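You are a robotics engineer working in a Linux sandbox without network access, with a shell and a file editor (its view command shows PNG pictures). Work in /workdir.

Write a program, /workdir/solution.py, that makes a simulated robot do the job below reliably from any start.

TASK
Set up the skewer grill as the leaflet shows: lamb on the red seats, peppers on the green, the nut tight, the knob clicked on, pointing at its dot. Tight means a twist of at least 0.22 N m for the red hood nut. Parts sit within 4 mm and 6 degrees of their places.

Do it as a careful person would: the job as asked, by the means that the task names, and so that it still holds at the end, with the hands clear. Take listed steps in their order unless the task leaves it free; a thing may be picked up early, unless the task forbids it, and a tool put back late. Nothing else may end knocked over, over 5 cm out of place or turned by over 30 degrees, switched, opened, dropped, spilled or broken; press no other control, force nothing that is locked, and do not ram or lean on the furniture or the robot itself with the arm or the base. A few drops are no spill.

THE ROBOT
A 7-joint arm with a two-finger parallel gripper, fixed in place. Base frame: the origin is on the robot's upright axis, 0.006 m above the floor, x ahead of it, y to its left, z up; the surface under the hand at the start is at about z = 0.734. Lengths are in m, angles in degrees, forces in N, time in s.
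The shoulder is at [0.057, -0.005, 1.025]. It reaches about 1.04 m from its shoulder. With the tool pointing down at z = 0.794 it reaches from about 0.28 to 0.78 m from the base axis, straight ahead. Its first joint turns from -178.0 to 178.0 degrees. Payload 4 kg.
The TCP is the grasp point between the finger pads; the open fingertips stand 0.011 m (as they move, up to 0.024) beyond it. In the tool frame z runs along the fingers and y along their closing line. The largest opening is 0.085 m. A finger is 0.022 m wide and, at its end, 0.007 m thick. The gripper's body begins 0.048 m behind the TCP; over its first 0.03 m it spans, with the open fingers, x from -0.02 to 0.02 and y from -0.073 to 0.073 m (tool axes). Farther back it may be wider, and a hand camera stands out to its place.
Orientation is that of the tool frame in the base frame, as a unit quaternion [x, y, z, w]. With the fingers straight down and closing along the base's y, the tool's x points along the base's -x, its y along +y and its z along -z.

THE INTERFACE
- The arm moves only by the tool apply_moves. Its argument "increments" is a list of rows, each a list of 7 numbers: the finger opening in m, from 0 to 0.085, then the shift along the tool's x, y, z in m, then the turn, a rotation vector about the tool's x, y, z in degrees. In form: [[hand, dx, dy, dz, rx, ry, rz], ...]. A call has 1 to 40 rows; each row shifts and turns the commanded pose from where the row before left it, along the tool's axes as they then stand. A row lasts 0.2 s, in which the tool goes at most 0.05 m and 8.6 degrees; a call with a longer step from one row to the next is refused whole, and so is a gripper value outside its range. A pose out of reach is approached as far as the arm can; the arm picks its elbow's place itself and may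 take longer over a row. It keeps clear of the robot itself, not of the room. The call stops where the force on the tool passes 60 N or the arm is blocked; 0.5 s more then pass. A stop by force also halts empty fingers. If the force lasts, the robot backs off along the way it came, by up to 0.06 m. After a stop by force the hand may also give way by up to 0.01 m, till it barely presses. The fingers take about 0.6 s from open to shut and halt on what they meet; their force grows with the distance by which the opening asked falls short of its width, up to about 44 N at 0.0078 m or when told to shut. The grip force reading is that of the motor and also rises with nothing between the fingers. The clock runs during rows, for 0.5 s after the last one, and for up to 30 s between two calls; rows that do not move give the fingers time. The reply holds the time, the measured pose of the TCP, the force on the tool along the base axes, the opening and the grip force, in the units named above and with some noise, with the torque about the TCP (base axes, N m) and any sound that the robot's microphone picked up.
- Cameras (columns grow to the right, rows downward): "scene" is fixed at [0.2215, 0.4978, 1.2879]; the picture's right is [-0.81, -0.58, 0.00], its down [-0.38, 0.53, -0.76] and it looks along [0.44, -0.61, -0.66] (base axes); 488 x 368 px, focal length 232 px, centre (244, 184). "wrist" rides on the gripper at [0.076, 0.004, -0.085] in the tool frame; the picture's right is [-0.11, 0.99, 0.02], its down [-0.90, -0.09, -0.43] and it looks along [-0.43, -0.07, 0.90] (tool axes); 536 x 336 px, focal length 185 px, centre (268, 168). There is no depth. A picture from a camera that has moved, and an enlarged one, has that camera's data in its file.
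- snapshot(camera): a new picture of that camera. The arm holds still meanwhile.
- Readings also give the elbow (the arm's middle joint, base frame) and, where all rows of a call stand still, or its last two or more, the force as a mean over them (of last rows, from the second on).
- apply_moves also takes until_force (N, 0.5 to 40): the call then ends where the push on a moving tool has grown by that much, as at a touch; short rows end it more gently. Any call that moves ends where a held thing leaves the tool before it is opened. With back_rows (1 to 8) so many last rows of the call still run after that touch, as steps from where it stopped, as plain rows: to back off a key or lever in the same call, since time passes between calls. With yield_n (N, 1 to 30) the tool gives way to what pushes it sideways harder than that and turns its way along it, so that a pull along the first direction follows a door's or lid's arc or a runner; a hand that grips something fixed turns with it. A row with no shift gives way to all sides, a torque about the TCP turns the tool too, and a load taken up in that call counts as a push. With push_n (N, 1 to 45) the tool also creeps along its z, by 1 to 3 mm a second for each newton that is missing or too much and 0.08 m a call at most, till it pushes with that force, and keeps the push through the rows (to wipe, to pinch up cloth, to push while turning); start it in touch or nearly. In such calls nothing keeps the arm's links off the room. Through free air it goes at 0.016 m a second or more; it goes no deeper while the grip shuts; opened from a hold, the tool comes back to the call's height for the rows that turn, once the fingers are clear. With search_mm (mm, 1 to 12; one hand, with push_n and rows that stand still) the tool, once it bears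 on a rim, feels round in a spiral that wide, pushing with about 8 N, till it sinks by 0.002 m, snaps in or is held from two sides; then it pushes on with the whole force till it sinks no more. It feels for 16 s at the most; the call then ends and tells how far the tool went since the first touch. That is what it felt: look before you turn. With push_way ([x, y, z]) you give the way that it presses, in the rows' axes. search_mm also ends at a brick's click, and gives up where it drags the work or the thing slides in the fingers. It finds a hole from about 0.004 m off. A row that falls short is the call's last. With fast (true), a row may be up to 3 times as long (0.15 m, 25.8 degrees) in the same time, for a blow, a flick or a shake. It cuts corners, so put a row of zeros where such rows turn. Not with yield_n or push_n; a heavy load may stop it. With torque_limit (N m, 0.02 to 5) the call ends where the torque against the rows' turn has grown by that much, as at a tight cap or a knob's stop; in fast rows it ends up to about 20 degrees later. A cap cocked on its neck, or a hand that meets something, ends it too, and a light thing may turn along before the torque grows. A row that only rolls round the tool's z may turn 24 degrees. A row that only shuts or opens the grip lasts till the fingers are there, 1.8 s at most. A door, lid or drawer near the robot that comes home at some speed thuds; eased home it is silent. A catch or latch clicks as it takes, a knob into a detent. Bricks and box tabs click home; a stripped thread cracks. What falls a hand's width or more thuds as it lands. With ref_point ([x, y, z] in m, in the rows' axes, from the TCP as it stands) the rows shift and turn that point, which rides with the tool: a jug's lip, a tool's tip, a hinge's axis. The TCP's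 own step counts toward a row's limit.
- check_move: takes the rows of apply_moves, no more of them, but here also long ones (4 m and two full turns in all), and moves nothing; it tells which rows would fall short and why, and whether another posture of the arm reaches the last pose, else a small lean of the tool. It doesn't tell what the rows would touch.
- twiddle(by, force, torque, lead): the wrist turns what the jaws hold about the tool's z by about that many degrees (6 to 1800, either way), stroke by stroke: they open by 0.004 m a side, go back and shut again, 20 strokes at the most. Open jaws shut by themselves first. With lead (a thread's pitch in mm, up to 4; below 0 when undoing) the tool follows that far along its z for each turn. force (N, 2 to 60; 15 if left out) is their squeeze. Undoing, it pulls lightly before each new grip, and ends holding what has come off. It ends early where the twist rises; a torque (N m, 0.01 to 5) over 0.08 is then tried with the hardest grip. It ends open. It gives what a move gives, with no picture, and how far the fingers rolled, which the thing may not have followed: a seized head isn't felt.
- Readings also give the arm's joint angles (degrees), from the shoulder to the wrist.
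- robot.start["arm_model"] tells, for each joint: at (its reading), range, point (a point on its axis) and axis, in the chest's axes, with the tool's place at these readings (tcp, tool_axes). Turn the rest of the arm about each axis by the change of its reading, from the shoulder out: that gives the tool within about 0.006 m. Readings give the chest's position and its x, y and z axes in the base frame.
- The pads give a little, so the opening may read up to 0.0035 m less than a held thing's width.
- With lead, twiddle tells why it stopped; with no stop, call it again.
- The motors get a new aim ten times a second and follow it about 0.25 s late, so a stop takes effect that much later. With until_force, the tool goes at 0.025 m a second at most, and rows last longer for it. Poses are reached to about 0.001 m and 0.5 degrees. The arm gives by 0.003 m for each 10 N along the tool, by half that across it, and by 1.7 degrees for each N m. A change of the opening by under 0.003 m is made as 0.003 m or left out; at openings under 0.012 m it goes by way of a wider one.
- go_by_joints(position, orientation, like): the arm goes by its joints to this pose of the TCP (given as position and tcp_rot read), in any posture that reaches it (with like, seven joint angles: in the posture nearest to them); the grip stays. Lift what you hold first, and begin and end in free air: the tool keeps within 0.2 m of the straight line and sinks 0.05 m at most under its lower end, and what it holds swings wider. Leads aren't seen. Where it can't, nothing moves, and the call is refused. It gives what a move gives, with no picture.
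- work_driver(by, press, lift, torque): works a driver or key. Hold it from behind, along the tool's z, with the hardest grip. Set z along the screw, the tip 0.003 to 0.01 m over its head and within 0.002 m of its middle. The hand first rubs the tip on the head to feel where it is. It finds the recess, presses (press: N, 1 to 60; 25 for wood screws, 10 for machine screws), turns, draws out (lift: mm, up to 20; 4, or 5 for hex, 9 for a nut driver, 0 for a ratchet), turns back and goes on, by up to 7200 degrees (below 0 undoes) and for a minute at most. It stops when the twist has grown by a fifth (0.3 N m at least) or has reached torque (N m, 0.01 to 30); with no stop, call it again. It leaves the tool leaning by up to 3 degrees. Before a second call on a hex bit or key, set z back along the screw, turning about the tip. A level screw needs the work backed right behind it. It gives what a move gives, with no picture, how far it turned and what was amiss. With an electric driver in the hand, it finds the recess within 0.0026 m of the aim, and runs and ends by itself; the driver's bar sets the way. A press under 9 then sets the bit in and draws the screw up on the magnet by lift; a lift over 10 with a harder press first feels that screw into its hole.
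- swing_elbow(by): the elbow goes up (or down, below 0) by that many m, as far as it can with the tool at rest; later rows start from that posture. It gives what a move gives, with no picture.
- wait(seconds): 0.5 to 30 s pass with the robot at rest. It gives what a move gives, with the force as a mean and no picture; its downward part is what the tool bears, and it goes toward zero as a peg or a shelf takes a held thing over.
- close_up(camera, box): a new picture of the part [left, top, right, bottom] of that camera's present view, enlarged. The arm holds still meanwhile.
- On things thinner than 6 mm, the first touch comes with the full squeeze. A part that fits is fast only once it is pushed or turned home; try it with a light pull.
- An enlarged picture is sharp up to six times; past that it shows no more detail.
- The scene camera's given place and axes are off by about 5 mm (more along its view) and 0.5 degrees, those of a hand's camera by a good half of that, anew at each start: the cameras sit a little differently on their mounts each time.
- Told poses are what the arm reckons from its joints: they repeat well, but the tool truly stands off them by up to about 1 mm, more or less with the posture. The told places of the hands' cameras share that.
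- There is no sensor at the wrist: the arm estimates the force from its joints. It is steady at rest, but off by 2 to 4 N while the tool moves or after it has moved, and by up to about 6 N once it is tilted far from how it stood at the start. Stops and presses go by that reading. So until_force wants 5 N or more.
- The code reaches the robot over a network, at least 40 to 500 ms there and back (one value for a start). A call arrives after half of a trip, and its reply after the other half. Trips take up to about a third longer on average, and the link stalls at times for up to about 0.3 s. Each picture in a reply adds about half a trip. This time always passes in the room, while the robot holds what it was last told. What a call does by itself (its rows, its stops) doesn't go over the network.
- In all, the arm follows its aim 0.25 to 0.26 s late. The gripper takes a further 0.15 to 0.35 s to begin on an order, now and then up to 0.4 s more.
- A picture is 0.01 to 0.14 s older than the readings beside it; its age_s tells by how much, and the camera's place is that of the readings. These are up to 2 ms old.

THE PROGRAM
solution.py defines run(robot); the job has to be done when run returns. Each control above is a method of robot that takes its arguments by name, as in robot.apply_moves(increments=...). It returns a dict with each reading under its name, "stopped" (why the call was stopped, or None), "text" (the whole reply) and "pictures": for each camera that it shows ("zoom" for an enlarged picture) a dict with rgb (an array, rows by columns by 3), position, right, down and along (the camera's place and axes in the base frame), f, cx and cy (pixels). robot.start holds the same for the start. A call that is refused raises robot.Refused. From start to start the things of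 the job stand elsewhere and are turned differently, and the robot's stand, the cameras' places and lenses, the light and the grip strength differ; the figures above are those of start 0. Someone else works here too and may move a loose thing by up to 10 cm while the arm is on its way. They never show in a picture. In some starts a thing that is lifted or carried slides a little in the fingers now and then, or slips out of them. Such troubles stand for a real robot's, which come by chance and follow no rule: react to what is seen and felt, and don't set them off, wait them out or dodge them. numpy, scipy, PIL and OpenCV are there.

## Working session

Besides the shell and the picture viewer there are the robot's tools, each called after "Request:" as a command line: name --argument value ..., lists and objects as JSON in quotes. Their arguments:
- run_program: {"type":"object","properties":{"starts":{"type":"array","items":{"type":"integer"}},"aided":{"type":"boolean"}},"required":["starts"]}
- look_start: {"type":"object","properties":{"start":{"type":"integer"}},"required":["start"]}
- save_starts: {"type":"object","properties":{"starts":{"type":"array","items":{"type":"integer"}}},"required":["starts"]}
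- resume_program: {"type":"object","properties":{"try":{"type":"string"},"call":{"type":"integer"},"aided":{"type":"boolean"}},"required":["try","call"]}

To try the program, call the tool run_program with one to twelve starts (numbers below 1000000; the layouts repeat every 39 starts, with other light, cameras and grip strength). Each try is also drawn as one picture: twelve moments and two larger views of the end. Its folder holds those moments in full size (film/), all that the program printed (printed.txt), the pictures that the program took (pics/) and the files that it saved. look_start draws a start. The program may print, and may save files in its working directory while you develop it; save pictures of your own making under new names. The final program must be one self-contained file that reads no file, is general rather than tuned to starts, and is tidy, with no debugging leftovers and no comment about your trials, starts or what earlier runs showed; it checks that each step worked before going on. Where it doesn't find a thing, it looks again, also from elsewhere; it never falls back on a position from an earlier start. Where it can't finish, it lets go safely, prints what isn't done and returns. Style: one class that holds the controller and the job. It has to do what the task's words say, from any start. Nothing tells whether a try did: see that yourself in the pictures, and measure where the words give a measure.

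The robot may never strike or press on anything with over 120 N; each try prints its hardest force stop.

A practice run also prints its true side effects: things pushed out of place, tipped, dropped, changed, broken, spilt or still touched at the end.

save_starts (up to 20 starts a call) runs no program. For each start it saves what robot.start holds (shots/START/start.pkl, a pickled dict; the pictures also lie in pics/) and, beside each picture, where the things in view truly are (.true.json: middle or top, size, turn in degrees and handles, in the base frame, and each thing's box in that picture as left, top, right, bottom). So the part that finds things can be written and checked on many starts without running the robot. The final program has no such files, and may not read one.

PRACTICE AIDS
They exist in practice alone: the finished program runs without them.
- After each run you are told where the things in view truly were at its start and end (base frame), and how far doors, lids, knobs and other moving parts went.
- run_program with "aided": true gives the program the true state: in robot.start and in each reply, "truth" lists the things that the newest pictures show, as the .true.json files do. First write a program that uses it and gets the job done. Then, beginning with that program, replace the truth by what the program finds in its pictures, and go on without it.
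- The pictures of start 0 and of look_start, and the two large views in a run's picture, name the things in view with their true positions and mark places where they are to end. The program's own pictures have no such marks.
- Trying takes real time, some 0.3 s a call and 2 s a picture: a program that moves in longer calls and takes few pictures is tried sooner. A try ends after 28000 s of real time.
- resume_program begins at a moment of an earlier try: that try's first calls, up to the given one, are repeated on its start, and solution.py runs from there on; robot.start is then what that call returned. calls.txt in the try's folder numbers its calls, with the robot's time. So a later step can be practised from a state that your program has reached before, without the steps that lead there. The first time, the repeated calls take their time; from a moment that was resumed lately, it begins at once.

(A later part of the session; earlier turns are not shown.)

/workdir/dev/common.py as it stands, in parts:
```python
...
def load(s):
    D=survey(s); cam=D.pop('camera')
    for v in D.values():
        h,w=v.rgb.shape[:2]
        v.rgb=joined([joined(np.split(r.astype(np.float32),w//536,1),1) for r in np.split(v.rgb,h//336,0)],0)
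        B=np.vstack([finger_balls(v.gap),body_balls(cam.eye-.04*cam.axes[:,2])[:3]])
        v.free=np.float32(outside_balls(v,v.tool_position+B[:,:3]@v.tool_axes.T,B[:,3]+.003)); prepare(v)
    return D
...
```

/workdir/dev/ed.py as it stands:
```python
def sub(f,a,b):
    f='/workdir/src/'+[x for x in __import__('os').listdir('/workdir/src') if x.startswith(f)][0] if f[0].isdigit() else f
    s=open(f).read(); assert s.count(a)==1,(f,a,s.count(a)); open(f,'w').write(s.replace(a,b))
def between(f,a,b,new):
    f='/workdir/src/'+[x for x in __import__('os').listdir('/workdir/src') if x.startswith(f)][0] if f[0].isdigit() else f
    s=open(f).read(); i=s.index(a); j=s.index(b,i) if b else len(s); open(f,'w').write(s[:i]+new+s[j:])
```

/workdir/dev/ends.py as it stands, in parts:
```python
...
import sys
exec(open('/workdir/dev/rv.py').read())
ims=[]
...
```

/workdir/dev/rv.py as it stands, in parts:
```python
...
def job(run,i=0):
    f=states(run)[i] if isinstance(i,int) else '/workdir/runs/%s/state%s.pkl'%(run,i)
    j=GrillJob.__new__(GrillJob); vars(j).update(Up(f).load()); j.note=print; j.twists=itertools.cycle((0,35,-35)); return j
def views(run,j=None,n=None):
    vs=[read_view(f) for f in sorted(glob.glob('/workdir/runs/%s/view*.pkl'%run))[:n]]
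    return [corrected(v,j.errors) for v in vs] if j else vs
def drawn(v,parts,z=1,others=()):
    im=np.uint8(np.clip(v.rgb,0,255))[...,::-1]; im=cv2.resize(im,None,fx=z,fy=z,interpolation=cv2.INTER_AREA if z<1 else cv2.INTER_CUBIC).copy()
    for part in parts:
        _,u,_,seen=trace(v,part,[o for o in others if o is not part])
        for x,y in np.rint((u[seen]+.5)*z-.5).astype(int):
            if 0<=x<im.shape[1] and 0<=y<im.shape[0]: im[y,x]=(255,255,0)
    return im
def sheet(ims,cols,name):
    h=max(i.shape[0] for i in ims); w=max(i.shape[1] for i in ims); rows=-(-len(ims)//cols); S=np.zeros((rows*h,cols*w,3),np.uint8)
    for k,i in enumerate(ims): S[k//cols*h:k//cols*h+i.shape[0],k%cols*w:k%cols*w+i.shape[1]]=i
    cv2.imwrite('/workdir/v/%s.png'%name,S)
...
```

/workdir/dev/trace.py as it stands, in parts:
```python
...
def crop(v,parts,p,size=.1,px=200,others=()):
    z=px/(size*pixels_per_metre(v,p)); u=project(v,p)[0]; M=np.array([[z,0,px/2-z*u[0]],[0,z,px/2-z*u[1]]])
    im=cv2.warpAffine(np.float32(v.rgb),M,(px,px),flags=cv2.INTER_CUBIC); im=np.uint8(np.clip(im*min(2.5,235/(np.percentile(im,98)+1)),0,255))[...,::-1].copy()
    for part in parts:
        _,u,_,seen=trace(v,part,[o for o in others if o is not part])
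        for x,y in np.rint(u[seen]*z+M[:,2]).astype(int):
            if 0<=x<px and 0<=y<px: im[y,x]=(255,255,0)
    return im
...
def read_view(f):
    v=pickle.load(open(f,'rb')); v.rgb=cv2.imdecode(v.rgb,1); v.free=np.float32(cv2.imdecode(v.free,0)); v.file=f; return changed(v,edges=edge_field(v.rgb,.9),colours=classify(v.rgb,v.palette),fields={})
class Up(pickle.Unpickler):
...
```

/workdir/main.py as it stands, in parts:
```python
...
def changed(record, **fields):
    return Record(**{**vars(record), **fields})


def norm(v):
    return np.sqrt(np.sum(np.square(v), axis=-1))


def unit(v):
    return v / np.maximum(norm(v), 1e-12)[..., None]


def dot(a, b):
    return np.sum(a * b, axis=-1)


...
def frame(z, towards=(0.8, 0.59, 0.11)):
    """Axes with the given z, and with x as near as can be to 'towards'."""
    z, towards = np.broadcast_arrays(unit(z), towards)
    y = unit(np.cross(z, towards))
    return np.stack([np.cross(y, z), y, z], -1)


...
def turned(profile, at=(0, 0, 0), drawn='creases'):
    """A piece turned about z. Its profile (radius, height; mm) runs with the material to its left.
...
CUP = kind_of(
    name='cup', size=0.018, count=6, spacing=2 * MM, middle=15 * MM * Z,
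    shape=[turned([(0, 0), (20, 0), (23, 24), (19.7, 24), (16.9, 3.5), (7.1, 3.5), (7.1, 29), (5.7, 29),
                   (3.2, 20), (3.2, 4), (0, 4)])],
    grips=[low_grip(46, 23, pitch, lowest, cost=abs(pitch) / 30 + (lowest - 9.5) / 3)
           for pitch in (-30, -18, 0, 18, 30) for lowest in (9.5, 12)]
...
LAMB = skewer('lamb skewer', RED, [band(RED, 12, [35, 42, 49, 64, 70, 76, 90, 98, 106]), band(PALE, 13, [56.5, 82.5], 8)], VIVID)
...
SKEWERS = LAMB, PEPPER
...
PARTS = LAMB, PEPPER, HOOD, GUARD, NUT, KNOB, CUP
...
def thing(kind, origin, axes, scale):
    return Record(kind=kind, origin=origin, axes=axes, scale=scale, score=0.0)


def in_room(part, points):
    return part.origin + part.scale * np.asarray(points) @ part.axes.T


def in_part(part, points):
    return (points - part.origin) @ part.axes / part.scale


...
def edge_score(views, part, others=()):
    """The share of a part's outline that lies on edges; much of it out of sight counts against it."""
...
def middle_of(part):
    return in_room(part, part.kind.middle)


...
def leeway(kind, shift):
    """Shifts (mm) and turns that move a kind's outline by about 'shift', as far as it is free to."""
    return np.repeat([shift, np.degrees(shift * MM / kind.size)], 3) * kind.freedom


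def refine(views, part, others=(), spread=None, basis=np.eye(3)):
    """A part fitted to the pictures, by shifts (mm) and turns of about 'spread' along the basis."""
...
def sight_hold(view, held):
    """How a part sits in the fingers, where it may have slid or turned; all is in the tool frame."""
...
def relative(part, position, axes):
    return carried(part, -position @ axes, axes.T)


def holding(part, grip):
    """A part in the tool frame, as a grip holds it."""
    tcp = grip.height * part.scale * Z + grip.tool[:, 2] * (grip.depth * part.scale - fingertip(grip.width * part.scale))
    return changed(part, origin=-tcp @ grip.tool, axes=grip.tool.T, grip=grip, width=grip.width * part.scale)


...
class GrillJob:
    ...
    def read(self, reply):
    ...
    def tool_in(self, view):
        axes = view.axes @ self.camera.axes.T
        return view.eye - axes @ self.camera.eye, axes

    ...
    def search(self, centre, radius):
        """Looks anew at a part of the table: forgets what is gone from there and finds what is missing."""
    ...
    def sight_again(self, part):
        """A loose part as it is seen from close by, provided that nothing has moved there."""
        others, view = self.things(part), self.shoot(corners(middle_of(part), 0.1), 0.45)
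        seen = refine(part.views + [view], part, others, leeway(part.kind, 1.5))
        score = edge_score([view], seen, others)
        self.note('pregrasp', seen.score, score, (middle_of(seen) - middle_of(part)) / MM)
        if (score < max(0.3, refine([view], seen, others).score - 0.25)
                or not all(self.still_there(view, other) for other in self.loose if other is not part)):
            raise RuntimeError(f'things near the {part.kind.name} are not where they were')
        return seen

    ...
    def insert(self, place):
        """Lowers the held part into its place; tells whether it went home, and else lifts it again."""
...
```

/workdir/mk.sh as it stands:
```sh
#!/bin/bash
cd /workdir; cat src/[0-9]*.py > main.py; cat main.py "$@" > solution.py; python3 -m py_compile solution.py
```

```bash
cd /workdir; cat > /tmp/a.py <<'E'
exec(open('/workdir/dev/rv.py').read())
ims=[]
for s,n in ((9,159),(17,197),(8,157),(35,138),(20,151),(9,183)):
    run='021_start%d'%s; j=job(run,1)
    cup=[p for p in j.loose if p.kind is CUP][0]
    g=[g for g in CUP.grips if abs(holding(cup,g).axes[0,2]-(.309 if n==183 else -.309))<.01][0]
    v=read_view('/workdir/runs/%s/view%04d.pkl'%(run,n)); v=changed(v,eye=j.camera.eye,axes=j.camera.axes)
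    h=sight_hold(v,holding(cup,g)); print(s,j.grill.scale,h.score,(h.origin-holding(cup,g).origin)*1000,v.rgb.shape)
    im=crop(v,[h],middle_of(h),.062,500); cv2.putText(im,str(s),(4,16),0,.5,(0,255,255)); ims.append(im)
sheet(ims,3,'a')
E
python /tmp/a.py
```

```text
9 0.9846915852222403 0.6496725401438909 [-0.451  0.145  0.63 ] (336, 536, 3)
17 1.0193752253441037 0.7046223271472014 [-1.028 -0.332  0.565] (336, 536, 3)
8 1.0192437252950686 0.6517890724650975 [-0.098  0.043  1.016] (336, 536, 3)
35 1.0429575374603577 0.6337217939273114 [-0.158 -0.155  1.168] (336, 536, 3)
20 0.948420942450614 0.7594275551815411 [-0.61  -0.054  0.924] (336, 536, 3)
9 0.9846915852222403 0.6815806694859481 [-0.523  0.104  0.244] (336, 536, 3)
```

View /workdir/v/a.png

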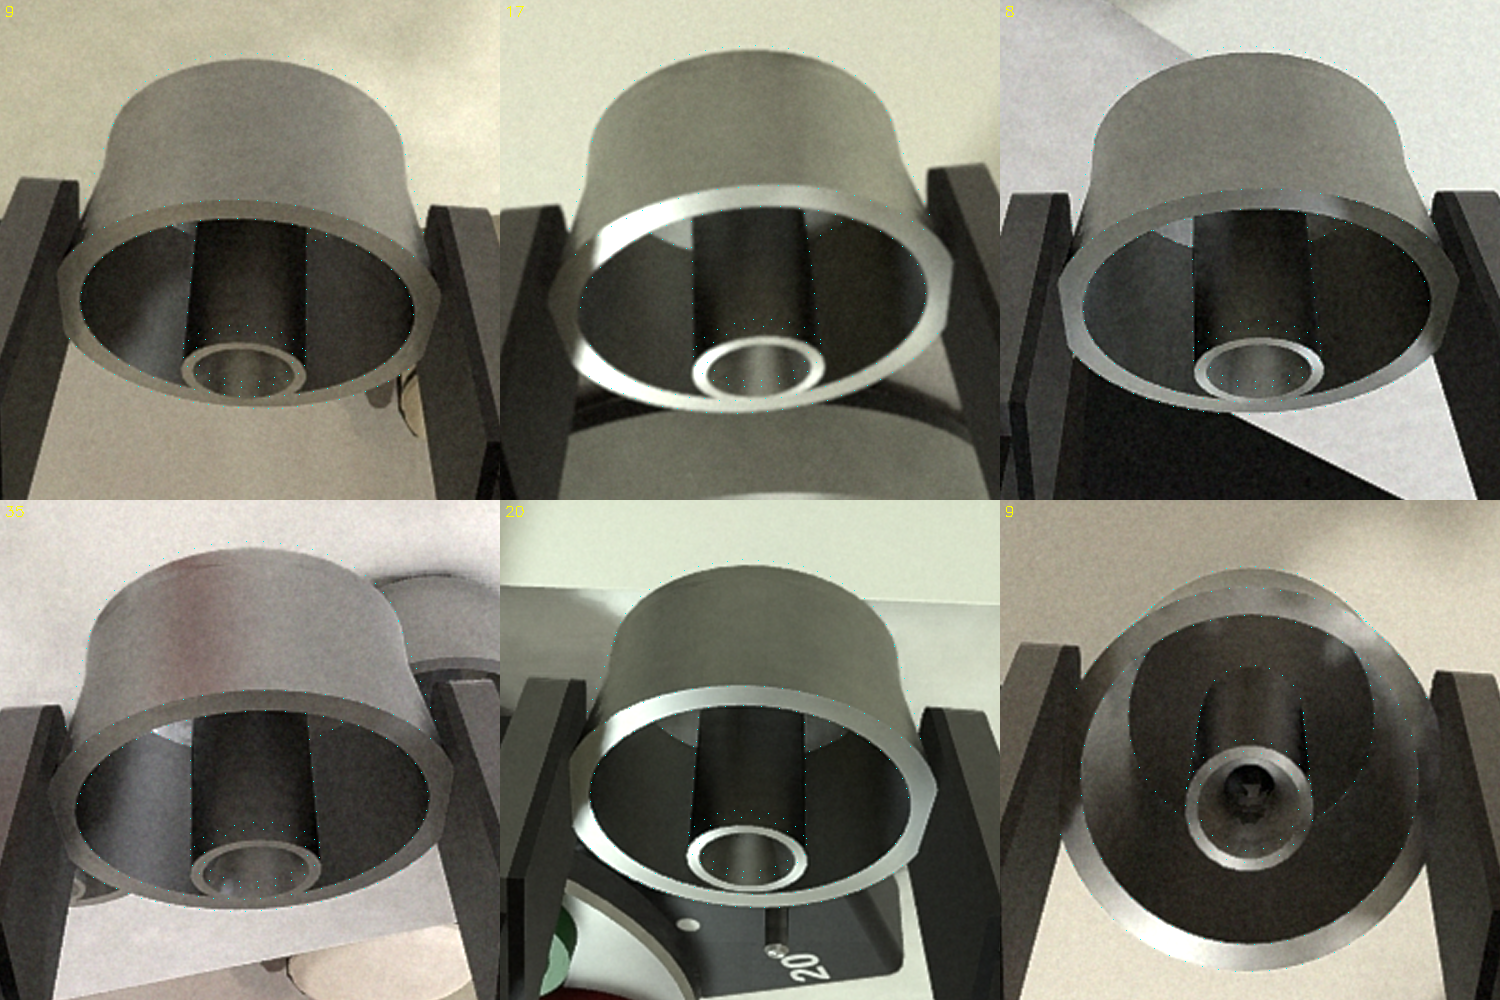

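```bash
cd /workdir; cat > /tmp/a.py <<'E'
exec(open('/workdir/dev/rv.py').read())
from scipy.optimize import minimize
def shape(p):
    r0,kink,rim,ro,ri,top,to,ti=p
    return [turned([(0,0),(r0,0),(r0+.01,kink),(ro,rim),(ri,rim),(16.9,3.5),(to,3.5),(to,top),(ti,top),(3.2,top-9),(3.2,4),(0,4)])]
for s,ns in ((9,[132,159,183,213]),(17,[197,253,168]),(8,[157,130,134]),(35,[138,251,254]),(20,[151,177,202,281])):
    run='021_start%d'%s; j=job(run,1); cup=[p for p in j.loose if p.kind is CUP][0]; D=[]
    for n in ns:
        g=[g for g in CUP.grips if abs(holding(cup,g).axes[0,2]-{183:.309,213:-.5,281:-.5}.get(n,-.309))<.01][0]
        v=read_view('/workdir/runs/%s/view%04d.pkl'%(run,n)); v=changed(v,eye=j.camera.eye,axes=j.camera.axes)
        D.append([v,refine([v],holding(cup,g),(),leeway(CUP,.6))])
    p=np.array([20,8,24,23,19.7,30,7.1,5.7])
    def part(h,p): return changed(h,kind=changed(CUP,shape=shape(p),spacing=.0007))
    for it in range(3):
        for i,rng in ((5,3),(1,6),(0,1),(2,1.5),(4,.5),(6,.5),(7,.5)):
            c=p[i]+np.linspace(-rng,rng,13)/(1+it); sc=[]
            for x in c: q=p.copy(); q[i]=x; sc.append(sum(edge_score([v],part(h,q)) for v,h in D))
            p[i]=c[np.argmax(sc)]
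        for d in D: d[1]=refine([d[0]],part(d[1],p),(),leeway(CUP,.6))
    print(s,p.round(1),[round(h.score,2) for v,h in D])
E
python /tmp/a.py; for s in 9 35; do ./lg -a 340 760 021_start$s | grep -E 'point|height|grill' | sed -E 's/^#//' | tr '\n' ';' | cut -c1-1500; echo; done
```

```text
9 [19.7  5.2 24.  23.  19.8 31.   7.   5.7] [0.8, 0.79, 0.72, 0.66]
17 [19.8  1.7 24.  23.  19.7 31.2  7.1  5.7] [0.83, 0.73, 0.73]
8 [19.8  4.  23.9 23.  19.7 31.   7.   5.7] [0.8, 0.78, 0.8]
35 [19.7  2.8 23.9 23.  19.7 31.1  7.2  5.8] [0.77, 0.76, 0.82]
20 [19.7  4.3 24.  23.  19.6 31.   7.   5.7] [0.9, 0.86, 0.89, 0.81]
363 point 0.65 [-2.9 -0.7 -0.];368 grill 0.57 900 [0.144 -0.781 0.];373 height 2.23;399 point 0.65 [-2.3 -0.1 0.1];404 grill 0.45 872 [0.2 1.1 0.];409 height 2.66;433 point 0.76 [-6.3 0. 0.];440 grill 0.43 1006 [-0.1 1.8 0.];742 height 2.18;

340 point 0.48 [-10.1 1.3 0.4];345 grill 0.47 439 [-1. 1.5 0.];350 height 1.41;373 point 0.62 [-8.4 1.8 0.2];380 grill 0.38 811 [0.031 -0.729 -0.];385 height 0.94;409 point 0.72 [-0.885 -0.078 0.219];414 grill 0.57 556 [0.375 0.627 -0.];419 height 2.26;749 point 0.65 [-9.8 0.1 0.8];754 grill 0.47 376 [0.223 -0.425 -0.];759 height 2.86;
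```

```bash
cd /workdir; python - <<'E'
exec(open('dev/ed.py').read())
sub('35',"""[(0, 0), (20, 0), (23, 24), (19.7, 24), (16.9, 3.5), (7.1, 3.5), (7.1, 29), (5.7, 29),
                   (3.2, 20), (3.2, 4), (0, 4)]""","""[(0, 0), (19.7, 0), (19.8, 4), (23, 24), (19.7, 24), (16.9, 3.5), (7, 3.5), (7, 31), (5.7, 31),
                   (3.2, 22), (3.2, 4), (0, 4)]""")
E
./mk.sh; for s in 9 35; do grep -E ' (point|height|grill|hold) ' runs/021_start$s/log.txt | awk '{n=substr($2,2)+0; if(n>=(('$s'==9)?525:480) && n<=(('$s'==9)?580:530)) {$1="";print}}' | tr -s ' ' | tr '\n' ';'; echo; done; ls runs/021_start9/ | grep -E '05[2-7]' | tr '\n' ' ';  ls runs/021_start35/ | grep -E '0(4[7-9]|5[0-2])' | tr '\n' ' '
```

```text
 #533 hold 0.62 [-2.2 -0.1 3.9] [ 0. 0. -0.]; #538 hold 0.68 [-1. 0.2 1.3] [ 0. 0. -0.]; #538 point 0.8 [-15.3 -0.5 2.1]; #543 hold 0.73 [-0.553 -0.213 0.477] [ 0. -0. -0.]; #544 grill 0.46 630 [0.2 1.9 0. ]; #547 height 30.74; #554 hold 0.7 [-0.27 0.197 0.226] [ 0. -0. -0.]; #554 point 0.74 [-3.2 0.1 -0.1]; #559 hold 0.67 [-0.152 -0.027 0.106] [-0. -0. 0.]; #560 grill 0.41 698 [1. 1.2 0. ]; #563 height 31.4; #569 hold 0.72 [-0.014 0.189 -0.139] [-0. -0. 0.]; #569 point 0.76 [-0.111 -0.857 -0.034]; #574 hold 0.73 [ 0.064 0.029 -0.054] [-0. -0. 0.]; #575 grill 0.48 564 [-0. 2.1 0. ]; #578 height 31.28;
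 #480 hold 0.82 [-3.2 -0.1 2.7] [-0. -0. 0.]; #487 hold 0.77 [-0.9 -0.4 1. ] [ 0. -0. -0.]; #487 point 0.83 [-9.1 0.9 1. ]; #492 hold 0.7 [ 0.07 -0.145 -0.07 ] [ 0. -0. -0.]; #493 grill 0.48 569 [0.012 0.691 0. ]; #496 height 31.0; #501 hold 0.74 [ 0.026 0.312 -0.004] [-0. -0. 0.]; #501 point 0.72 [ 0.003 -0.282 -0.023]; #505 hold 0.73 [-0.149 0.023 0.035] [-0. -0. 0.]; #506 grill 0.41 579 [1.3 0.1 0. ]; #509 height 31.58; #516 hold 0.72 [ 0.554 -0.135 -0.626] [-0. -0. 0.]; #516 point 0.79 [ 0.707 -0.122 0.179]; #520 hold 0.71 [-0.039 0.147 0.086] [-0. -0. 0.]; #521 grill 0.55 185 [ 1.5 -0.2 0. ]; #526 height 3.16;
fit0055_0.pkl fit0055_1.pkl fit0520_0.pkl fit0525_0.pkl fit0525_1.pkl fit0544_0.pkl fit0560_0.pkl fit0575_0.pkl state0520.pkl state0579.pkl view0055.pkl view0520.pkl view0525.pkl view0533.pkl view0538.pkl view0543.pkl view0544.pkl view0554.pkl view0559.pkl view0560.pkl view0569.pkl view0574.pkl view0575.pkl fit0050_0.pkl fit0050_1.pkl fit0472_0.pkl fit0472_1.pkl fit0493_0.pkl fit0506_0.pkl fit0521_0.pkl view0050.pkl view0472.pkl view0480.pkl view0487.pkl view0492.pkl view0493.pkl view0501.pkl view0505.pkl view0506.pkl view0516.pkl view0520.pkl view0521.pkl 
```

```bash
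cd /workdir; cat > /tmp/a.py <<'E'
exec(open('/workdir/dev/rv.py').read())
ims=[]
for run,n in (('021_start9',544),('021_start9',575),('021_start35',493),('021_start35',506)):
    vs,p0,others,a,k,p=Up('/workdir/runs/%s/fit%04d_0.pkl'%(run,n)).load(); v=vs[-1]
    h=others[-1]; print(v.rgb.shape,h.origin,h.axes[:,2], in_part(p,h.origin)*1000)
    im=drawn(v,[p,h],min(470/v.rgb.shape[0],740/v.rgb.shape[1]),others); ims.append(im)
sheet(ims,2,'a')
E
python /tmp/a.py; ./tx 021_start9 545 548 | grep -E '^#|position|force:|tcp_rot' | cut -c1-150
```

```text
(336, 536, 3) [0.413 0.079 0.825] [0.005 0.001 1.   ] [55.978 32.985 91.804]
(336, 536, 3) [0.413 0.078 0.825] [-0.001  0.003  1.   ] [56.186 34.301 91.321]
(336, 536, 3) [0.597 0.092 0.842] [-0.001  0.     1.   ] [-0.095 64.68  90.115]
(336, 536, 3) [0.597 0.092 0.842] [-0.001  0.003  1.   ] [ 1.415 64.01  89.925]
545 mv {(8, [0.0089, 0.0016, -0.0, 0.0008, -0.0, -0.0, 0.0]), 'until_force': 6} time_s: 895.0 position: [0.4137, 0.0523, 0.9434] force: [3.3, -2.9, -1
546 wait {'seconds': 0.5} time_s: 896.3 position: [0.4137, 0.0523, 0.9435] force: [3.3, -2.9, -1.7] torque: [-0.3, 0.02, 0.62] gap: 0.012 force: 16.9 
547 mv {(7, [0.0089, 0.0015, -0.0001, 0.0007, 0.0, 0.0, 0.0]), 'until_force': 6} time_s: 897.9 position: [0.4136, 0.0523, 0.9417] force: [4.0, -2.9, -
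548 mv {(2, [0.0089, -0.0054, 0.0001, -0.0023, 0.0035, -0.0492, -0.1463])} time_s: 899.0 position: [0.4137, 0.0525, 0.954] force: [2.2, -2.7, -5.2] to
```

View /workdir/v/a.png

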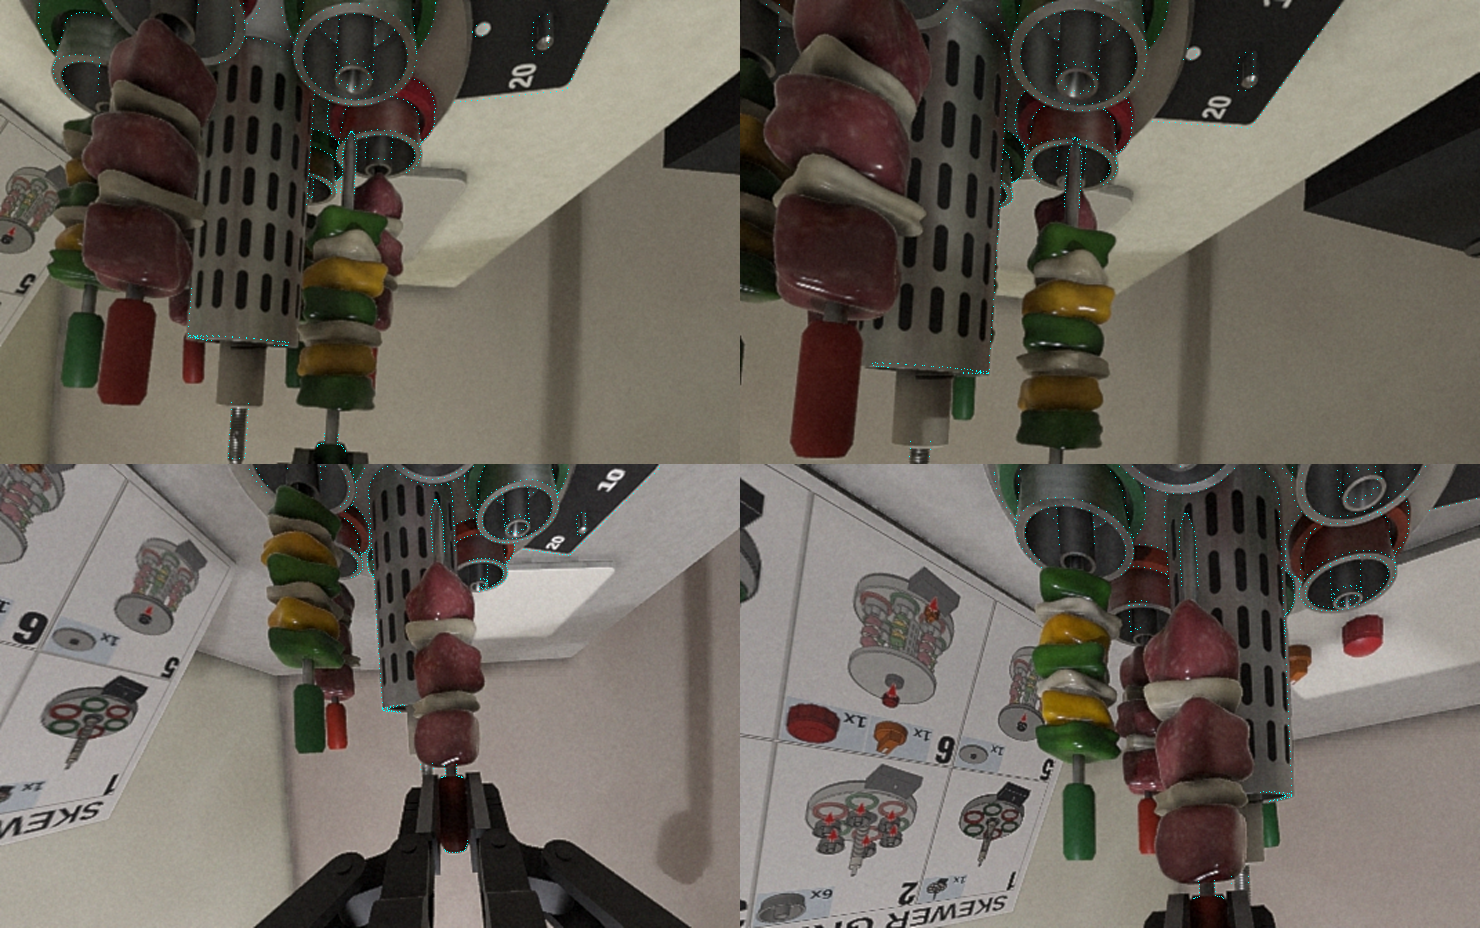

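```bash
cd /workdir; cat > dev/touches.py <<'E'
import re,sys,glob,numpy as np
np.set_printoptions(precision=1,suppress=True,linewidth=200)
def calls(run):
    T=open('/workdir/runs/%s/texts.txt'%run).read(); C=[]
    for b in re.split(r'(?m)^# ',T)[1:]:
        n=int(b.split()[0]); g=lambda k:np.array(eval(re.search(r'(?m)^ ?'+k+r': (\[.*?\])',b)[1]))
        C.append(dict(n=n,name=b.split()[1],head=b.split('\n')[0],p=g('position'),f=g('force'),q=g('joint angles'),stop='as much as was asked' in b,text=b))
    return C
if __name__=='__main__':
    run=sys.argv[1]; C=calls(run)
    for a,c in zip(C,C[1:]):
        if any(int(r.split('-')[0])<=c['n']<=int(r.split('-')[1]) for r in sys.argv[2:]):
            print(c['n'],c['name'][:5],'U' if 'until' in c['head'] else ' ',(c['p']-a['p'])*1000,c['f'],'STOP' if c['stop'] else '')
E
python dev/touches.py 021_start9 545-548 561-564 369-375; python dev/touches.py 021_start35 494-497 507-510 522-527; python dev/touches.py 021_start17 286-291; python - <<'E'
import sys; sys.path.insert(0,'/workdir/dev')
from touches import *
print([c['text'] for c in calls('021_start9') if c['n']==547][0])
print([c['text'] for c in calls('021_start17') if c['n']==289][0])
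E
```

```text
369 apply U [ -1.1  -0.4 -13.7] [-0.7  0.8  1.7] 
370 wait   [0.1 0.  0.2] [-0.6  0.8  1.7] 
371 apply U [  0.5  -0.3 -13.1] [-1.2  1.3  1.9] 
372 apply U [  0.1  -0.2 -13. ] [-1.2  2.1  2. ] 
373 apply U [-0.1  0.1 -4.4] [-0.5  2.2  2.3] STOP
374 apply   [0. 0. 0.] [-0.4  2.1  1.9] 
375 apply   [-12.4  40.2  35.7] [ 0.3 -0.4  0.2] 
545 apply U [ -0.6   0.6 -14.4] [ 3.3 -2.9 -1.8] 
546 wait   [0.  0.  0.1] [ 3.3 -2.9 -1.7] 
547 apply U [-0.1  0.  -1.8] [ 4.  -2.9 -2.1] STOP
548 apply   [ 0.1  0.2 12.3] [ 2.2 -2.7 -5.2] 
561 apply U [  0.8   1.  -14. ] [ 2.1 -3.4 -0.7] 
562 wait   [0.1 0.  0.2] [ 2.3 -3.6 -0.7] 
563 apply U [ 0.   0.2 -1.2] [ 2.4 -4.3 -0.9] STOP
564 apply   [ 0.1  0.  11. ] [ 3.3 -3.7 -3.5] 
494 apply U [ -0.1   0.4 -14.2] [ 0.9 -0.8  2.4] 
495 wait   [0.1 0.  0.4] [ 1.  -0.7  2.5] 
496 apply U [ 0.5  0.7 -3.3] [ 0.3 -0.4  3.1] STOP
497 apply   [ 0.1 -0.1 12.7] [ 0.5 -0.7  0.9] 
507 apply U [  1.8  -0.8 -13. ] [-0.6 -0.6  0.4] 
508 wait   [ 0.1  0.  -0.1] [-0.6 -0.6  0.3] 
509 apply U [-0.3  0.9 -3.1] [ 0.  -1.5  2.3] STOP
510 apply   [ 0.1 -0.2 12.1] [-0.2 -1.5  0.2] 
522 apply U [  1.5  -0.8 -14.5] [-1.3 -2.5 -1.9] 
523 wait   [0.  0.  0.3] [-1.3 -2.5 -1.9] 
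524 apply U [ -0.2   0.3 -12.3] [-2.2 -2.7 -2.3] 
525 apply U [ -1.1   0.2 -16.2] [-1.7 -2.1 -2.1] 
526 apply U [ 0.4 -0.4 -2.9] [ 0.  -3.1 -1.6] STOP
527 apply   [ 0.  -0.1  0. ] [ 0.  -3.2 -2.1] 
286 apply U [  1.4  -0.3 -14.8] [-1.3  0.   0.6] 
287 wait   [0.1 0.  0.3] [-1.5  0.1  0.3] 
288 apply U [ -0.6   0.  -11.8] [-2.3  1.6  3.7] 
289 apply U [-0.2  0.1 -2.4] [0.  2.3 0.7] 
290 apply   [-0.1  0.   0.1] [-0.2  2.5  0.5] 
291 apply   [  8.4 -14.6  53. ] [0.9 1.8 0.9] 
547 apply_moves {'increments': (7, [0.0089, 0.0015, -0.0001, 0.0007, 0.0, 0.0, 0.0]), 'until_force': 6} 
 time_s: 897.9
position: [0.4136, 0.0523, 0.9417]
tcp_rot: [0.598, -0.583, -0.398, -0.379]
force: [4.0, -2.9, -2.1]
torque: [-0.17, 0.12, 0.74]
finger_gap: 0.012
finger_force: 17.0
joint angles: [-32.0, 41.6, 0.9, 109.5, -49.6, 85.1, -23.8]
elbow: [0.294, -0.1531, 1.339]
joints allow a turn about the tool's z of: [170.0, -320.0]
chest position: [0.0001, -0.0, 1.0248]
chest axes: [[1.0, 0.0, 0.0], [0.0, 1.0, 0.0], [0.0, 0.0, 1.0]]
stopped in row 4: the force on the tool changed by as much as was asked; the commanded pose now lies on the row's line, as far along as the tool got

289 apply_moves {'increments': (5, [0.0, 0.0005, -0.0001, 0.0017, 0.0, 0.0, 0.0]), 'until_force': 6} 
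 time_s: 518.1
position: [0.3663, 0.1598, 0.8155]
tcp_rot: [0.834, -0.53, -0.135, -0.071]
force: [0.0, 2.3, 0.7]
torque: [-0.39, -0.26, 0.02]
finger_gap: 0.0461
finger_force: 41.4
joint angles: [11.5, 30.4, -1.2, 121.4, -27.7, 36.8, -53.8]
elbow: [0.27, 0.037, 1.3879]
joints allow a turn about the tool's z of: [160.0, -330.0]
chest position: [-0.0, 0.0002, 1.0248]
chest axes: [[1.0, 0.0, 0.0], [0.0, 1.0, 0.0], [0.0, 0.0, 1.0]]
stops so far: 1, the hardest at 60 N
stopped in row 3: the force on the tool passed its limit at 60 N (the readings are from after the stop); the commanded pose is now the measured one
```

```bash
cd /workdir; grep -c '19.8, 4' src/35_parts.py; python - <<'E'
import re,numpy as np
np.set_printoptions(precision=1,suppress=True)
for s in (9,17,8,35):
    on=False
    for l in open('/workdir/runs/021_start%d/log.txt'%s):
        w=l.split()
        if len(w)<3: continue
        v=[float(x) for x in re.findall(r'-?\d+\.\d*(?:e-?\d+)?',l)]
        if w[2]=='PLAN':
            on='skewer' in l; tot=np.zeros(3); pt=np.zeros(3); head=(s,w[1],w[3],'z%.2f'%v[2],'pitch %.0f'%np.degrees(np.arctan2(-v[-3],-v[-1])))
        if not on: continue
        if w[2]=='hold': tot+=v[1:4]
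        if w[2]=='point': pt+=v[1:4]
        if w[2]=='grill': g=np.array(v[1:3])
        if w[2]=='height': print(*head,w[1],'hold',tot,'point',pt,'grill',g,'h',v[0])
E
```

```text
1
9 #344 lamb z0.75 pitch 48 #373 hold [-3.7  0.5  3.7] point [-2.9 -0.7  0. ] grill [ 0.1 -0.8] h 2.23
9 #378 pepper z0.75 pitch 48 #409 hold [-3.2  0.2  4.3] point [-2.3 -0.1  0.1] grill [0.2 1.1] h 2.66
9 #414 lamb z0.75 pitch 48 #445 hold [-3.4  0.2  4.2] point [-6.3  0.   0. ] grill [-0.1  1.8] h 2.49
9 #450 pepper z0.75 pitch 48 #481 hold [-2.1 -0.3  2.6] point [-7.4  0.1  0.1] grill [ 0.1 -0.4] h 2.34
9 #486 lamb z0.75 pitch 48 #515 hold [-2.8  0.6  3.3] point [-5.4 -0.5  0.1] grill [0.6 1.4] h 2.04
9 #520 pepper z0.76 pitch 59 #547 hold [-3.8 -0.1  5.7] point [-15.3  -0.5   2.1] grill [0.2 1.9] h 30.74
9 #520 pepper z0.76 pitch 59 #563 hold [-4.2  0.1  6. ] point [-18.5  -0.4   2. ] grill [1.  1.2] h 31.4
9 #520 pepper z0.76 pitch 59 #578 hold [-4.1  0.3  5.8] point [-18.6  -1.3   2. ] grill [-0.   2.1] h 31.28
9 #648 pepper z0.76 pitch 48 #683 hold [-2.5  0.1  2.5] point [-10.5  -0.7   0.3] grill [0.  0.5] h 2.29
17 #322 lamb z0.76 pitch 48 #354 hold [-2.9 -0.7  4.5] point [-3.4  1.6  0. ] grill [-0.2  0.7] h 1.93
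17 #359 pepper z0.75 pitch 48 #388 hold [-2.1 -0.6  4.8] point [-3.2  1.2  0. ] grill [0.2 1.2] h 1.99
17 #393 lamb z0.76 pitch 48 #423 hold [-2.7 -0.8  4.8] point [-5.8  1.   0.2] grill [0.2 0.2] h 2.06
17 #428 pepper z0.75 pitch 48 #459 hold [-4.3 -0.6  5. ] point [-9.2  0.8  0.3] grill [ 0.9 -0.1] h 2.4
17 #464 pepper z0.77 pitch 48 #494 hold [-4.2 -0.5  6.9] point [-0.5  0.4 -0. ] grill [0.4 0.6] h 1.82
17 #549 lamb z0.76 pitch 59 #579 hold [-3.2 -0.3  3.8] point [-7.1 -0.3  0.6] grill [1.2 0.1] h 3.79
8 #302 pepper z0.76 pitch 48 #329 hold [-2.8 -0.1  2.6] point [-5.2  0.6  0.1] grill [-0.1  0.5] h 1.68
8 #334 pepper z0.76 pitch 48 #365 hold [-3.9  0.7  4.2] point [-3.7 -0.6  0. ] grill [ 0.1 -1.1] h 1.14
8 #370 pepper z0.76 pitch 48 #401 hold [-3.5  0.2  4.2] point [-5.1 -0.8  0. ] grill [ 1.  -0.2] h 1.26
8 #406 lamb z0.77 pitch 48 #435 hold [-1.8  1.   3.3] point [-5.  -1.2  0.1] grill [ 0.1 -0.7] h 1.14
8 #481 lamb z0.77 pitch 48 #518 hold [-2.4  0.5  3.9] point [-5.6 -0.3  0. ] grill [0.  0.3] h 1.84
8 #636 lamb z0.76 pitch 59 #669 hold [-1.8  0.3  1.6] point [10.   0.1  0.5] grill [ 1.  -0.6] h 1.52
35 #317 lamb z0.76 pitch 48 #350 hold [-2.8 -0.5  3.7] point [-10.1   1.3   0.4] grill [-1.   1.5] h 1.41
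35 #355 pepper z0.76 pitch 48 #385 hold [-2.3 -0.4  2.6] point [-8.4  1.8  0.2] grill [ 0.  -0.7] h 0.94
35 #390 pepper z0.79 pitch 59 #419 hold [-4.6  0.1  4.3] point [-0.9 -0.1  0.2] grill [0.4 0.6] h 2.26
35 #466 lamb z0.78 pitch 59 #496 hold [-4.  -0.6  3.6] point [-9.1  0.9  1. ] grill [0.  0.7] h 31.0
35 #466 lamb z0.78 pitch 59 #509 hold [-4.2 -0.3  3.7] point [-9.1  0.6  1. ] grill [1.3 0.1] h 31.58
35 #466 lamb z0.78 pitch 59 #526 hold [-3.6 -0.3  3.1] point [-8.4  0.5  1.2] grill [ 1.5 -0.2] h 3.16
35 #570 pepper z0.77 pitch 48 #601 hold [-2.6 -0.   3.7] point [-5.2  0.5  0.1] grill [0.  0.7] h 1.2
35 #727 lamb z0.77 pitch 59 #759 hold [-4.4 -0.1  3.7] point [-9.8  0.1  0.8] grill [ 0.2 -0.4] h 2.86
```

```bash
cd /workdir; cat > /tmp/a.py <<'E'
exec(open('/workdir/dev/rv.py').read())
ims=[]
for run,n,st in (('021_start9',544,'0520'),('021_start35',493,1),('021_start9',368,1),('021_start35',414,1)):
    j=job(run,st)
    vs,p0,others,a,k,p=Up('/workdir/runs/%s/fit%04d_0.pkl'%(run,n)).load(); v=vs[-1]
    h=relative(others[-1],*j.tool_in(v))
    f=[f for f in sorted(glob.glob('/workdir/runs/%s/view*.pkl'%run)) if int(f[-8:-4])<n][-1]
    v=read_view(f); v=changed(v,eye=j.camera.eye,axes=j.camera.axes)
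    print(v.rgb.shape,in_room(h,.134*Z)*1000,in_room(holding(h,h.grip),.134*Z)*1000,h.gap)
    ims.append(crop(v,[h],in_room(h,.128*Z),.07,370))
    ims.append(crop(v,[h],in_room(h,.012*Z),.05,370))
sheet(ims,4,'a')
E
python /tmp/a.py
```

```text
(672, 536, 3) [-9.63   0.041 25.694] [-3.912  0.    18.68 ] 0.012
(672, 536, 3) [-9.503 -0.56  19.054] [-4.144  0.    14.081] 0.0128
(672, 536, 3) [-8.279  0.714 18.613] [-4.407  0.    14.172] 0.012
(672, 536, 3) [-9.371 -0.221 19.466] [-4.144  0.    14.081] 0.0124
```

View /workdir/v/a.png

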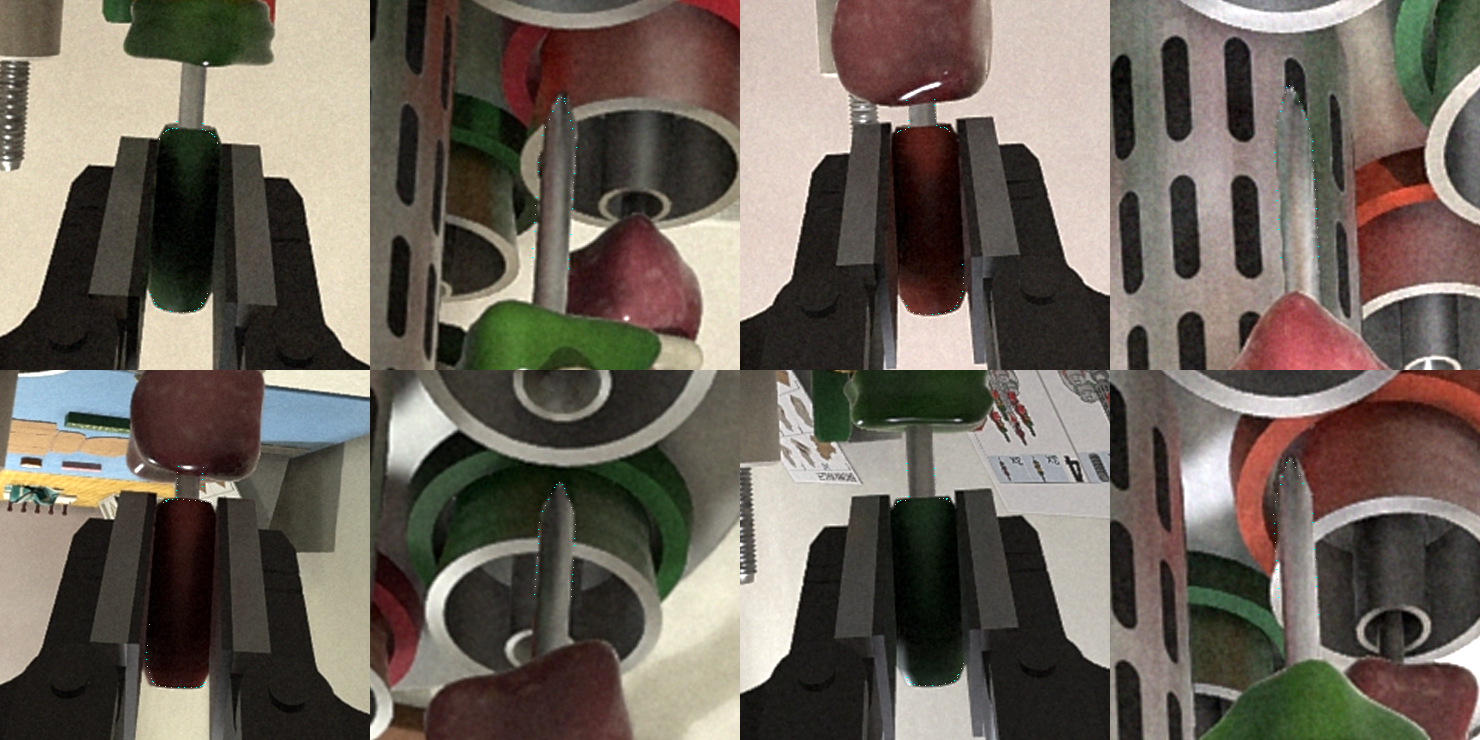

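```bash
cd /workdir; cat > /tmp/a.py <<'E'
exec(open('/workdir/dev/rv.py').read())
import re
def shape(p):
    t0,taper,r,h0,h1,hr,cr,cl=p
    return [turned([(0,0),(t0,0),(r,taper),(r,119)],drawn='contour'),LAMB.shape[1],turned([(0,h0),(cr,h0),(hr,h0+cl),(hr,h1-cl),(cr,h1),(0,h1)],drawn='contour')]
for s in (9,17,35,8):
    run='021_start%d'%s; D=[]; on=False
    for l in open('/workdir/runs/%s/log.txt'%run):
        w=l.split()
        if len(w)>3 and w[2]=='PLAN': on='skewer' in l
        if on and len(w)>3 and w[2]=='pregrasp' and float(w[3])>.55:
            vs,p0,others,a,k,p=Up('/workdir/runs/%s/fit%04d_0.pkl'%(run,int(w[1][1:]))).load(); D.append([vs,p,others])
    p=np.array([.5,6,2.5,118,150,6,4.6,2.5])
    def part(h,p): return changed(h,kind=changed(h.kind,shape=shape(p),spacing=.0005))
    s0=[round(h.score,2) for v,h,o in D]
    for it in range(3):
        for i,rng in ((3,2),(4,2),(5,.6),(6,1),(7,1.5),(1,2),(0,.4),(2,.4)):
            c=p[i]+np.linspace(-rng,rng,7)/(1+it); sc=[]
            for x in c: q=p.copy(); q[i]=x; sc.append(sum(edge_score(v[-1:],part(h,q))+.5*edge_score(v[:2],part(h,q)) for v,h,o in D))
            p[i]=max(c[np.argmax(sc)],.05)
        for d in D: d[1]=refine(d[0],part(d[1],p),d[2],leeway(LAMB,.7))
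    print(s,p.round(1),s0,[round(h.score,2) for v,h,o in D],flush=True)
E
time python /tmp/a.py
```

```text
9 [  0.8   3.4   2.4 118.7 149.    6.2   5.3   2. ] [0.6, 0.58, 0.73, 0.56, 0.64] [0.66, 0.61, 0.83, 0.61, 0.67]
17 [  0.5   4.9   2.2 117.6 148.6   5.8   4.6   2.5] [0.57, 0.58, 0.66, 0.62] [0.64, 0.65, 0.7, 0.65]
35 [  0.5   4.3   2.3 118.4 149.3   6.2   4.9   2.8] [0.66, 0.58, 0.57, 0.63, 0.69, 0.57, 0.73, 0.62, 0.68] [0.7, 0.66, 0.66, 0.68, 0.77, 0.62, 0.81, 0.7, 0.76]
8 [  0.8   3.4   2.3 118.  149.1   6.2   4.8   3. ] [0.58, 0.6, 0.61, 0.59, 0.66, 0.6, 0.62] [0.67, 0.67, 0.72, 0.63, 0.73, 0.65, 0.65]
real	1m7.039s
user	1m7.882s
sys	0m0.689s
```

```bash
cd /workdir; cat > dev/holds.py <<'E'
# hand views of runs with the planned hold: for run,n,view,hold,logged in hand_views(run)
import re
def hand_views(run,want=lambda k:True):
    j=job(run,1); hold=None
    for l in open('/workdir/runs/%s/log.txt'%run):
        w=l.split()
        if len(w)<4: continue
        v=[float(x) for x in re.findall(r'-?\d+\.\d*(?:e-?\d+)?',l)]
        if w[2]=='PLAN':
            kind=[k for k in PARTS if k.name.split()[0]==w[3]][0]; hold=None; n0=int(w[1][1:])
            if want(kind):
                for f in sorted(glob.glob('/workdir/runs/%s/fit*_0.pkl'%run)):
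                    if n0+8<int(f[-10:-6])<n0+40:
                        o=Up(f).load()[2]
                        if o and hasattr(o[-1],'grip') and o[-1].kind is kind: hold=holding(o[-1],o[-1].grip); break
                if hold is None or norm(hold.axes[:,2]-v[-3:])>.02:
                    hold=min((holding(thing(kind,0,0,j.grill.scale),g) for g in kind.grips),key=lambda h:norm(h.axes[:,2]-v[-3:]))
        if w[2]=='hold' and hold:
            n=int(w[1][1:]); vw=read_view('/workdir/runs/%s/view%04d.pkl'%(run,n))
            yield n,changed(vw,eye=j.camera.eye,axes=j.camera.axes),hold,v
E
cat > /tmp/a.py <<'E'
exec(open('/workdir/dev/rv.py').read()); exec(open('/workdir/dev/holds.py').read())
def shape(p):
    h0,h1,hr,cr,cl=p
    return [turned([(0,h0),(cr,h0),(hr,h0+cl),(hr,h1-cl),(cr,h1),(0,h1)],drawn='contour')]
for s in (9,17,35,8):
    D=[[v,h] for n,v,h,_ in hand_views('021_start%d'%s,lambda k:k in SKEWERS)][::3]
    p=np.array([119,150,6.2,4.9,2.5])
    def part(h,p): return changed(h,kind=changed(h.kind,shape=shape(p),spacing=.0004,paint=np.zeros((0,7)),middle=.134*Z))
    def fit(v,h,free): return refine([v],part(h,p),(),(1.5,.5,free,0,0,0),frame(in_room(h,.134*Z)-v.eye,X))
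    for it in range(3):
        for d in D: d[1]=fit(*d,0)
        for i,rng in ((0,1.5),(2,.6),(3,1),(4,1.5)):
            c=p[i]+np.linspace(-rng,rng,9)/(1+it); sc=[]
            for x in c: q=p.copy(); q[i]=x; sc.append(sum(edge_score([v],part(h,q)) for v,h in D))
            p[i]=c[np.argmax(sc)]
    print(s,p.round(1),[round(h.score,2) for v,h in D],[round(dot(fit(v,fit(v,h,3),3).origin-h.origin,unit(-v.eye))*1000,1) for v,h in D],flush=True)
E
time python /tmp/a.py
```

```text
9 [119.2 150.    6.    4.6   2.9] [0.76, 0.79, 0.8, 0.77, 0.68, 0.74, 0.7, 0.71, 0.7] [-0.0, -0.4, -0.4, -1.2, -0.3, 2.1, 2.9, 3.7, -0.3]
17 [119.3 150.    7.2   5.6   2.3] [0.6, 0.64, 0.65, 0.77, 0.58, 0.58] [-0.3, 0.9, 0.1, -0.2, 2.3, -0.2]
35 [119.  150.    6.2   4.6   3.2] [0.79, 0.78, 0.73, 0.71, 0.78, 0.7, 0.8, 0.53, 0.66] [0.2, -0.3, 1.6, 0.3, 1.5, 1.3, 0.6, 3.9, 1.1]
8 [119.  150.    6.1   4.8   3. ] [0.78, 0.76, 0.81, 0.69, 0.72, 0.79, 0.65] [1.1, 1.0, 0.2, -0.2, 0.4, 0.1, -2.3]
real	0m21.299s
user	0m21.728s
sys	0m0.683s
```

```bash
cd /workdir; grep -E 'REFUSED|call' runs/021_start20/log.txt | head -44 | cut -c1-230 | awk '{k=$0; gsub(/\[.*/,"",k); if(k!=p) print; p=k}'; for s in 9 17 8 35; do grep -c REFUSED runs/021_start$s/log.txt; done;  grep -h REFUSED runs/021_start{9,17,8,35}/log.txt | cut -c1-200 | head
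```

```text
   REFUSED 44 go_by_joints it found no way there; nothing moved [  49.    2.  -60.  131.   41.   82. -135.]
   REFUSED 45 go_by_joints it found no way there; nothing moved [  49.    2.  -60.  131.   41.   82. -135.]
   REFUSED 46 go_by_joints it found no way there; nothing moved [  49.    2.  -60.  131.   41.   82. -135.]
   call 47 apply_moves {'out of reach, approached as far as the arm can': "row 5 (row 5: the arm would meet the robot's body; short by 0.008 m and 5.0 degrees)"} F [-2.7, -3.9, -0.9]
   REFUSED 47 go_by_joints it found no way there; nothing moved [  54.   13.  -60.  138.   46.   76. -151.]
   REFUSED 48 go_by_joints it found no way there; nothing moved [  50.    4.  -56.  131.   40.   80. -134.]
   REFUSED 49 go_by_joints it found no way there; nothing moved [  52.    7.  -57.  133.   42.   78. -140.]
   REFUSED 50 go_by_joints it found no way there; nothing moved [  52.    7.  -57.  133.   42.   78. -140.]
   call 51 apply_moves {'out of reach, approached as far as the arm can': "row 1 (row 1: the arm would meet the robot's body; short by 0.006 m and 2.0 degrees)"} F [0.1, -2.1, -0.9]
   REFUSED 51 go_by_joints it found no way there; nothing moved [  54.   13.  -60.  138.   46.   76. -151.]
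   REFUSED 52 go_by_joints it found no way there; nothing moved [  53.    9.  -57.  135.   43.   77. -143.]
   REFUSED 53 go_by_joints it found no way there; nothing moved [  54.   13.  -60.  138.   46.   76. -151.]
   REFUSED 54 go_by_joints it found no way there; nothing moved [  54.   13.  -60.  138.   46.   76. -151.]
   call 55 apply_moves {'out of reach, approached as far as the arm can': "row 1 (row 1: the arm would meet the robot's body; short by 0.012 m and 2.0 degrees)"} F [-0.7, -1.5, 0.4]
   REFUSED 58 go_by_joints it found no way there; nothing moved [  43.   29.  -95.  124.   38.  107. -163.]
   REFUSED 59 go_by_joints it found no way there; nothing moved [  39.   35.  -95.  131.   43.  104. -167.]
   REFUSED 60 go_by_joints it found no way there; nothing moved [  40.   33.  -95.  129.   42.  105. -165.]
   REFUSED 61 go_by_joints it found no way there; nothing moved [  40.   33.  -95.  129.   42.  105. -165.]
   call 62 apply_moves {'out of reach, approached as far as the arm can': "row 1 (row 1: the arm would meet the robot's body; short by 0.007 m and 2.0 degrees)"} F [-0.4, -0.5, -0.3]
   REFUSED 62 go_by_joints it found no way there; nothing moved [  43.   29.  -95.  124.   38.  107. -163.]
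   REFUSED 63 go_by_joints it found no way there; nothing moved [  39.   27.  -93.  126.   40.  103. -158.]
   REFUSED 64 go_by_joints it found no way there; nothing moved [  43.   29.  -95.  124.   38.  107. -163.]
   REFUSED 65 go_by_joints it found no way there; nothing moved [  43.   29.  -95.  124.   38.  107. -163.]
   call 66 apply_moves {'out of reach, approached as far as the arm can': "row 1 (row 1: the arm would meet the robot's body; short by 0.007 m and 1.0 degrees)"} F [-0.1, -1.8, 0.2]
   call 92 apply_moves {'stopped': 'touch'} F [-0.6, -0.7, 2.7]
   call 160 apply_moves {'stopped': 'touch'} F [-0.2, -3.6, 1.7]
   call 185 apply_moves {'stopped': 'touch'} F [-0.2, 0.0, 2.2]
   call 211 apply_moves {'stopped': 'touch'} F [-1.0, -1.7, 0.7]
   call 237 apply_moves {'stopped': 'touch'} F [0.6, -2.2, 0.2]
   call 264 apply_moves {'stopped': 'touch'} F [1.1, -1.8, 4.4]
   call 287 apply_moves {'stopped': 'touch'} F [-2.4, -0.9, 1.2]
   call 369 apply_moves {'stopped': 'touch'} F [0.4, -2.0, -1.4]
3
0
4
6
   REFUSED 393 go_by_joints it found no way there; nothing moved [-16.  30.   0.  53. -48. 107. -83.]
   REFUSED 580 go_by_joints it found no way there; nothing moved [-2.  5.  0. 65.  0. 80. 23.]
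   REFUSED 665 go_by_joints it found no way there; nothing moved [ 41.  31.  -1. 110.  75.  17.  10.]
   REFUSED 348 go_by_joints it found no way there; nothing moved [29. 45.  0. 58. 43. 98. 63.]
   REFUSED 456 go_by_joints it found no way there; nothing moved [ 66.  57.   0.  85.  41.  84. 151.]
   REFUSED 497 go_by_joints it found no way there; nothing moved [ -3.  11.  -4. 116.  70.  -1. -60.]
   REFUSED 499 go_by_joints it found no way there; nothing moved [-10.  12.  -3. 102.  32.  37. -64.]
   REFUSED 223 go_by_joints it found no way there; nothing moved [ -9.  27.   0.  62. -18.  89. -91.]
   REFUSED 440 go_by_joints it found no way there; nothing moved [ 64.  45.   0.  48.  22. 112. 160.]
   REFUSED 481 go_by_joints it found no way there; nothing moved [-13.  29.   0.  87. -55.  90. -59.]
```

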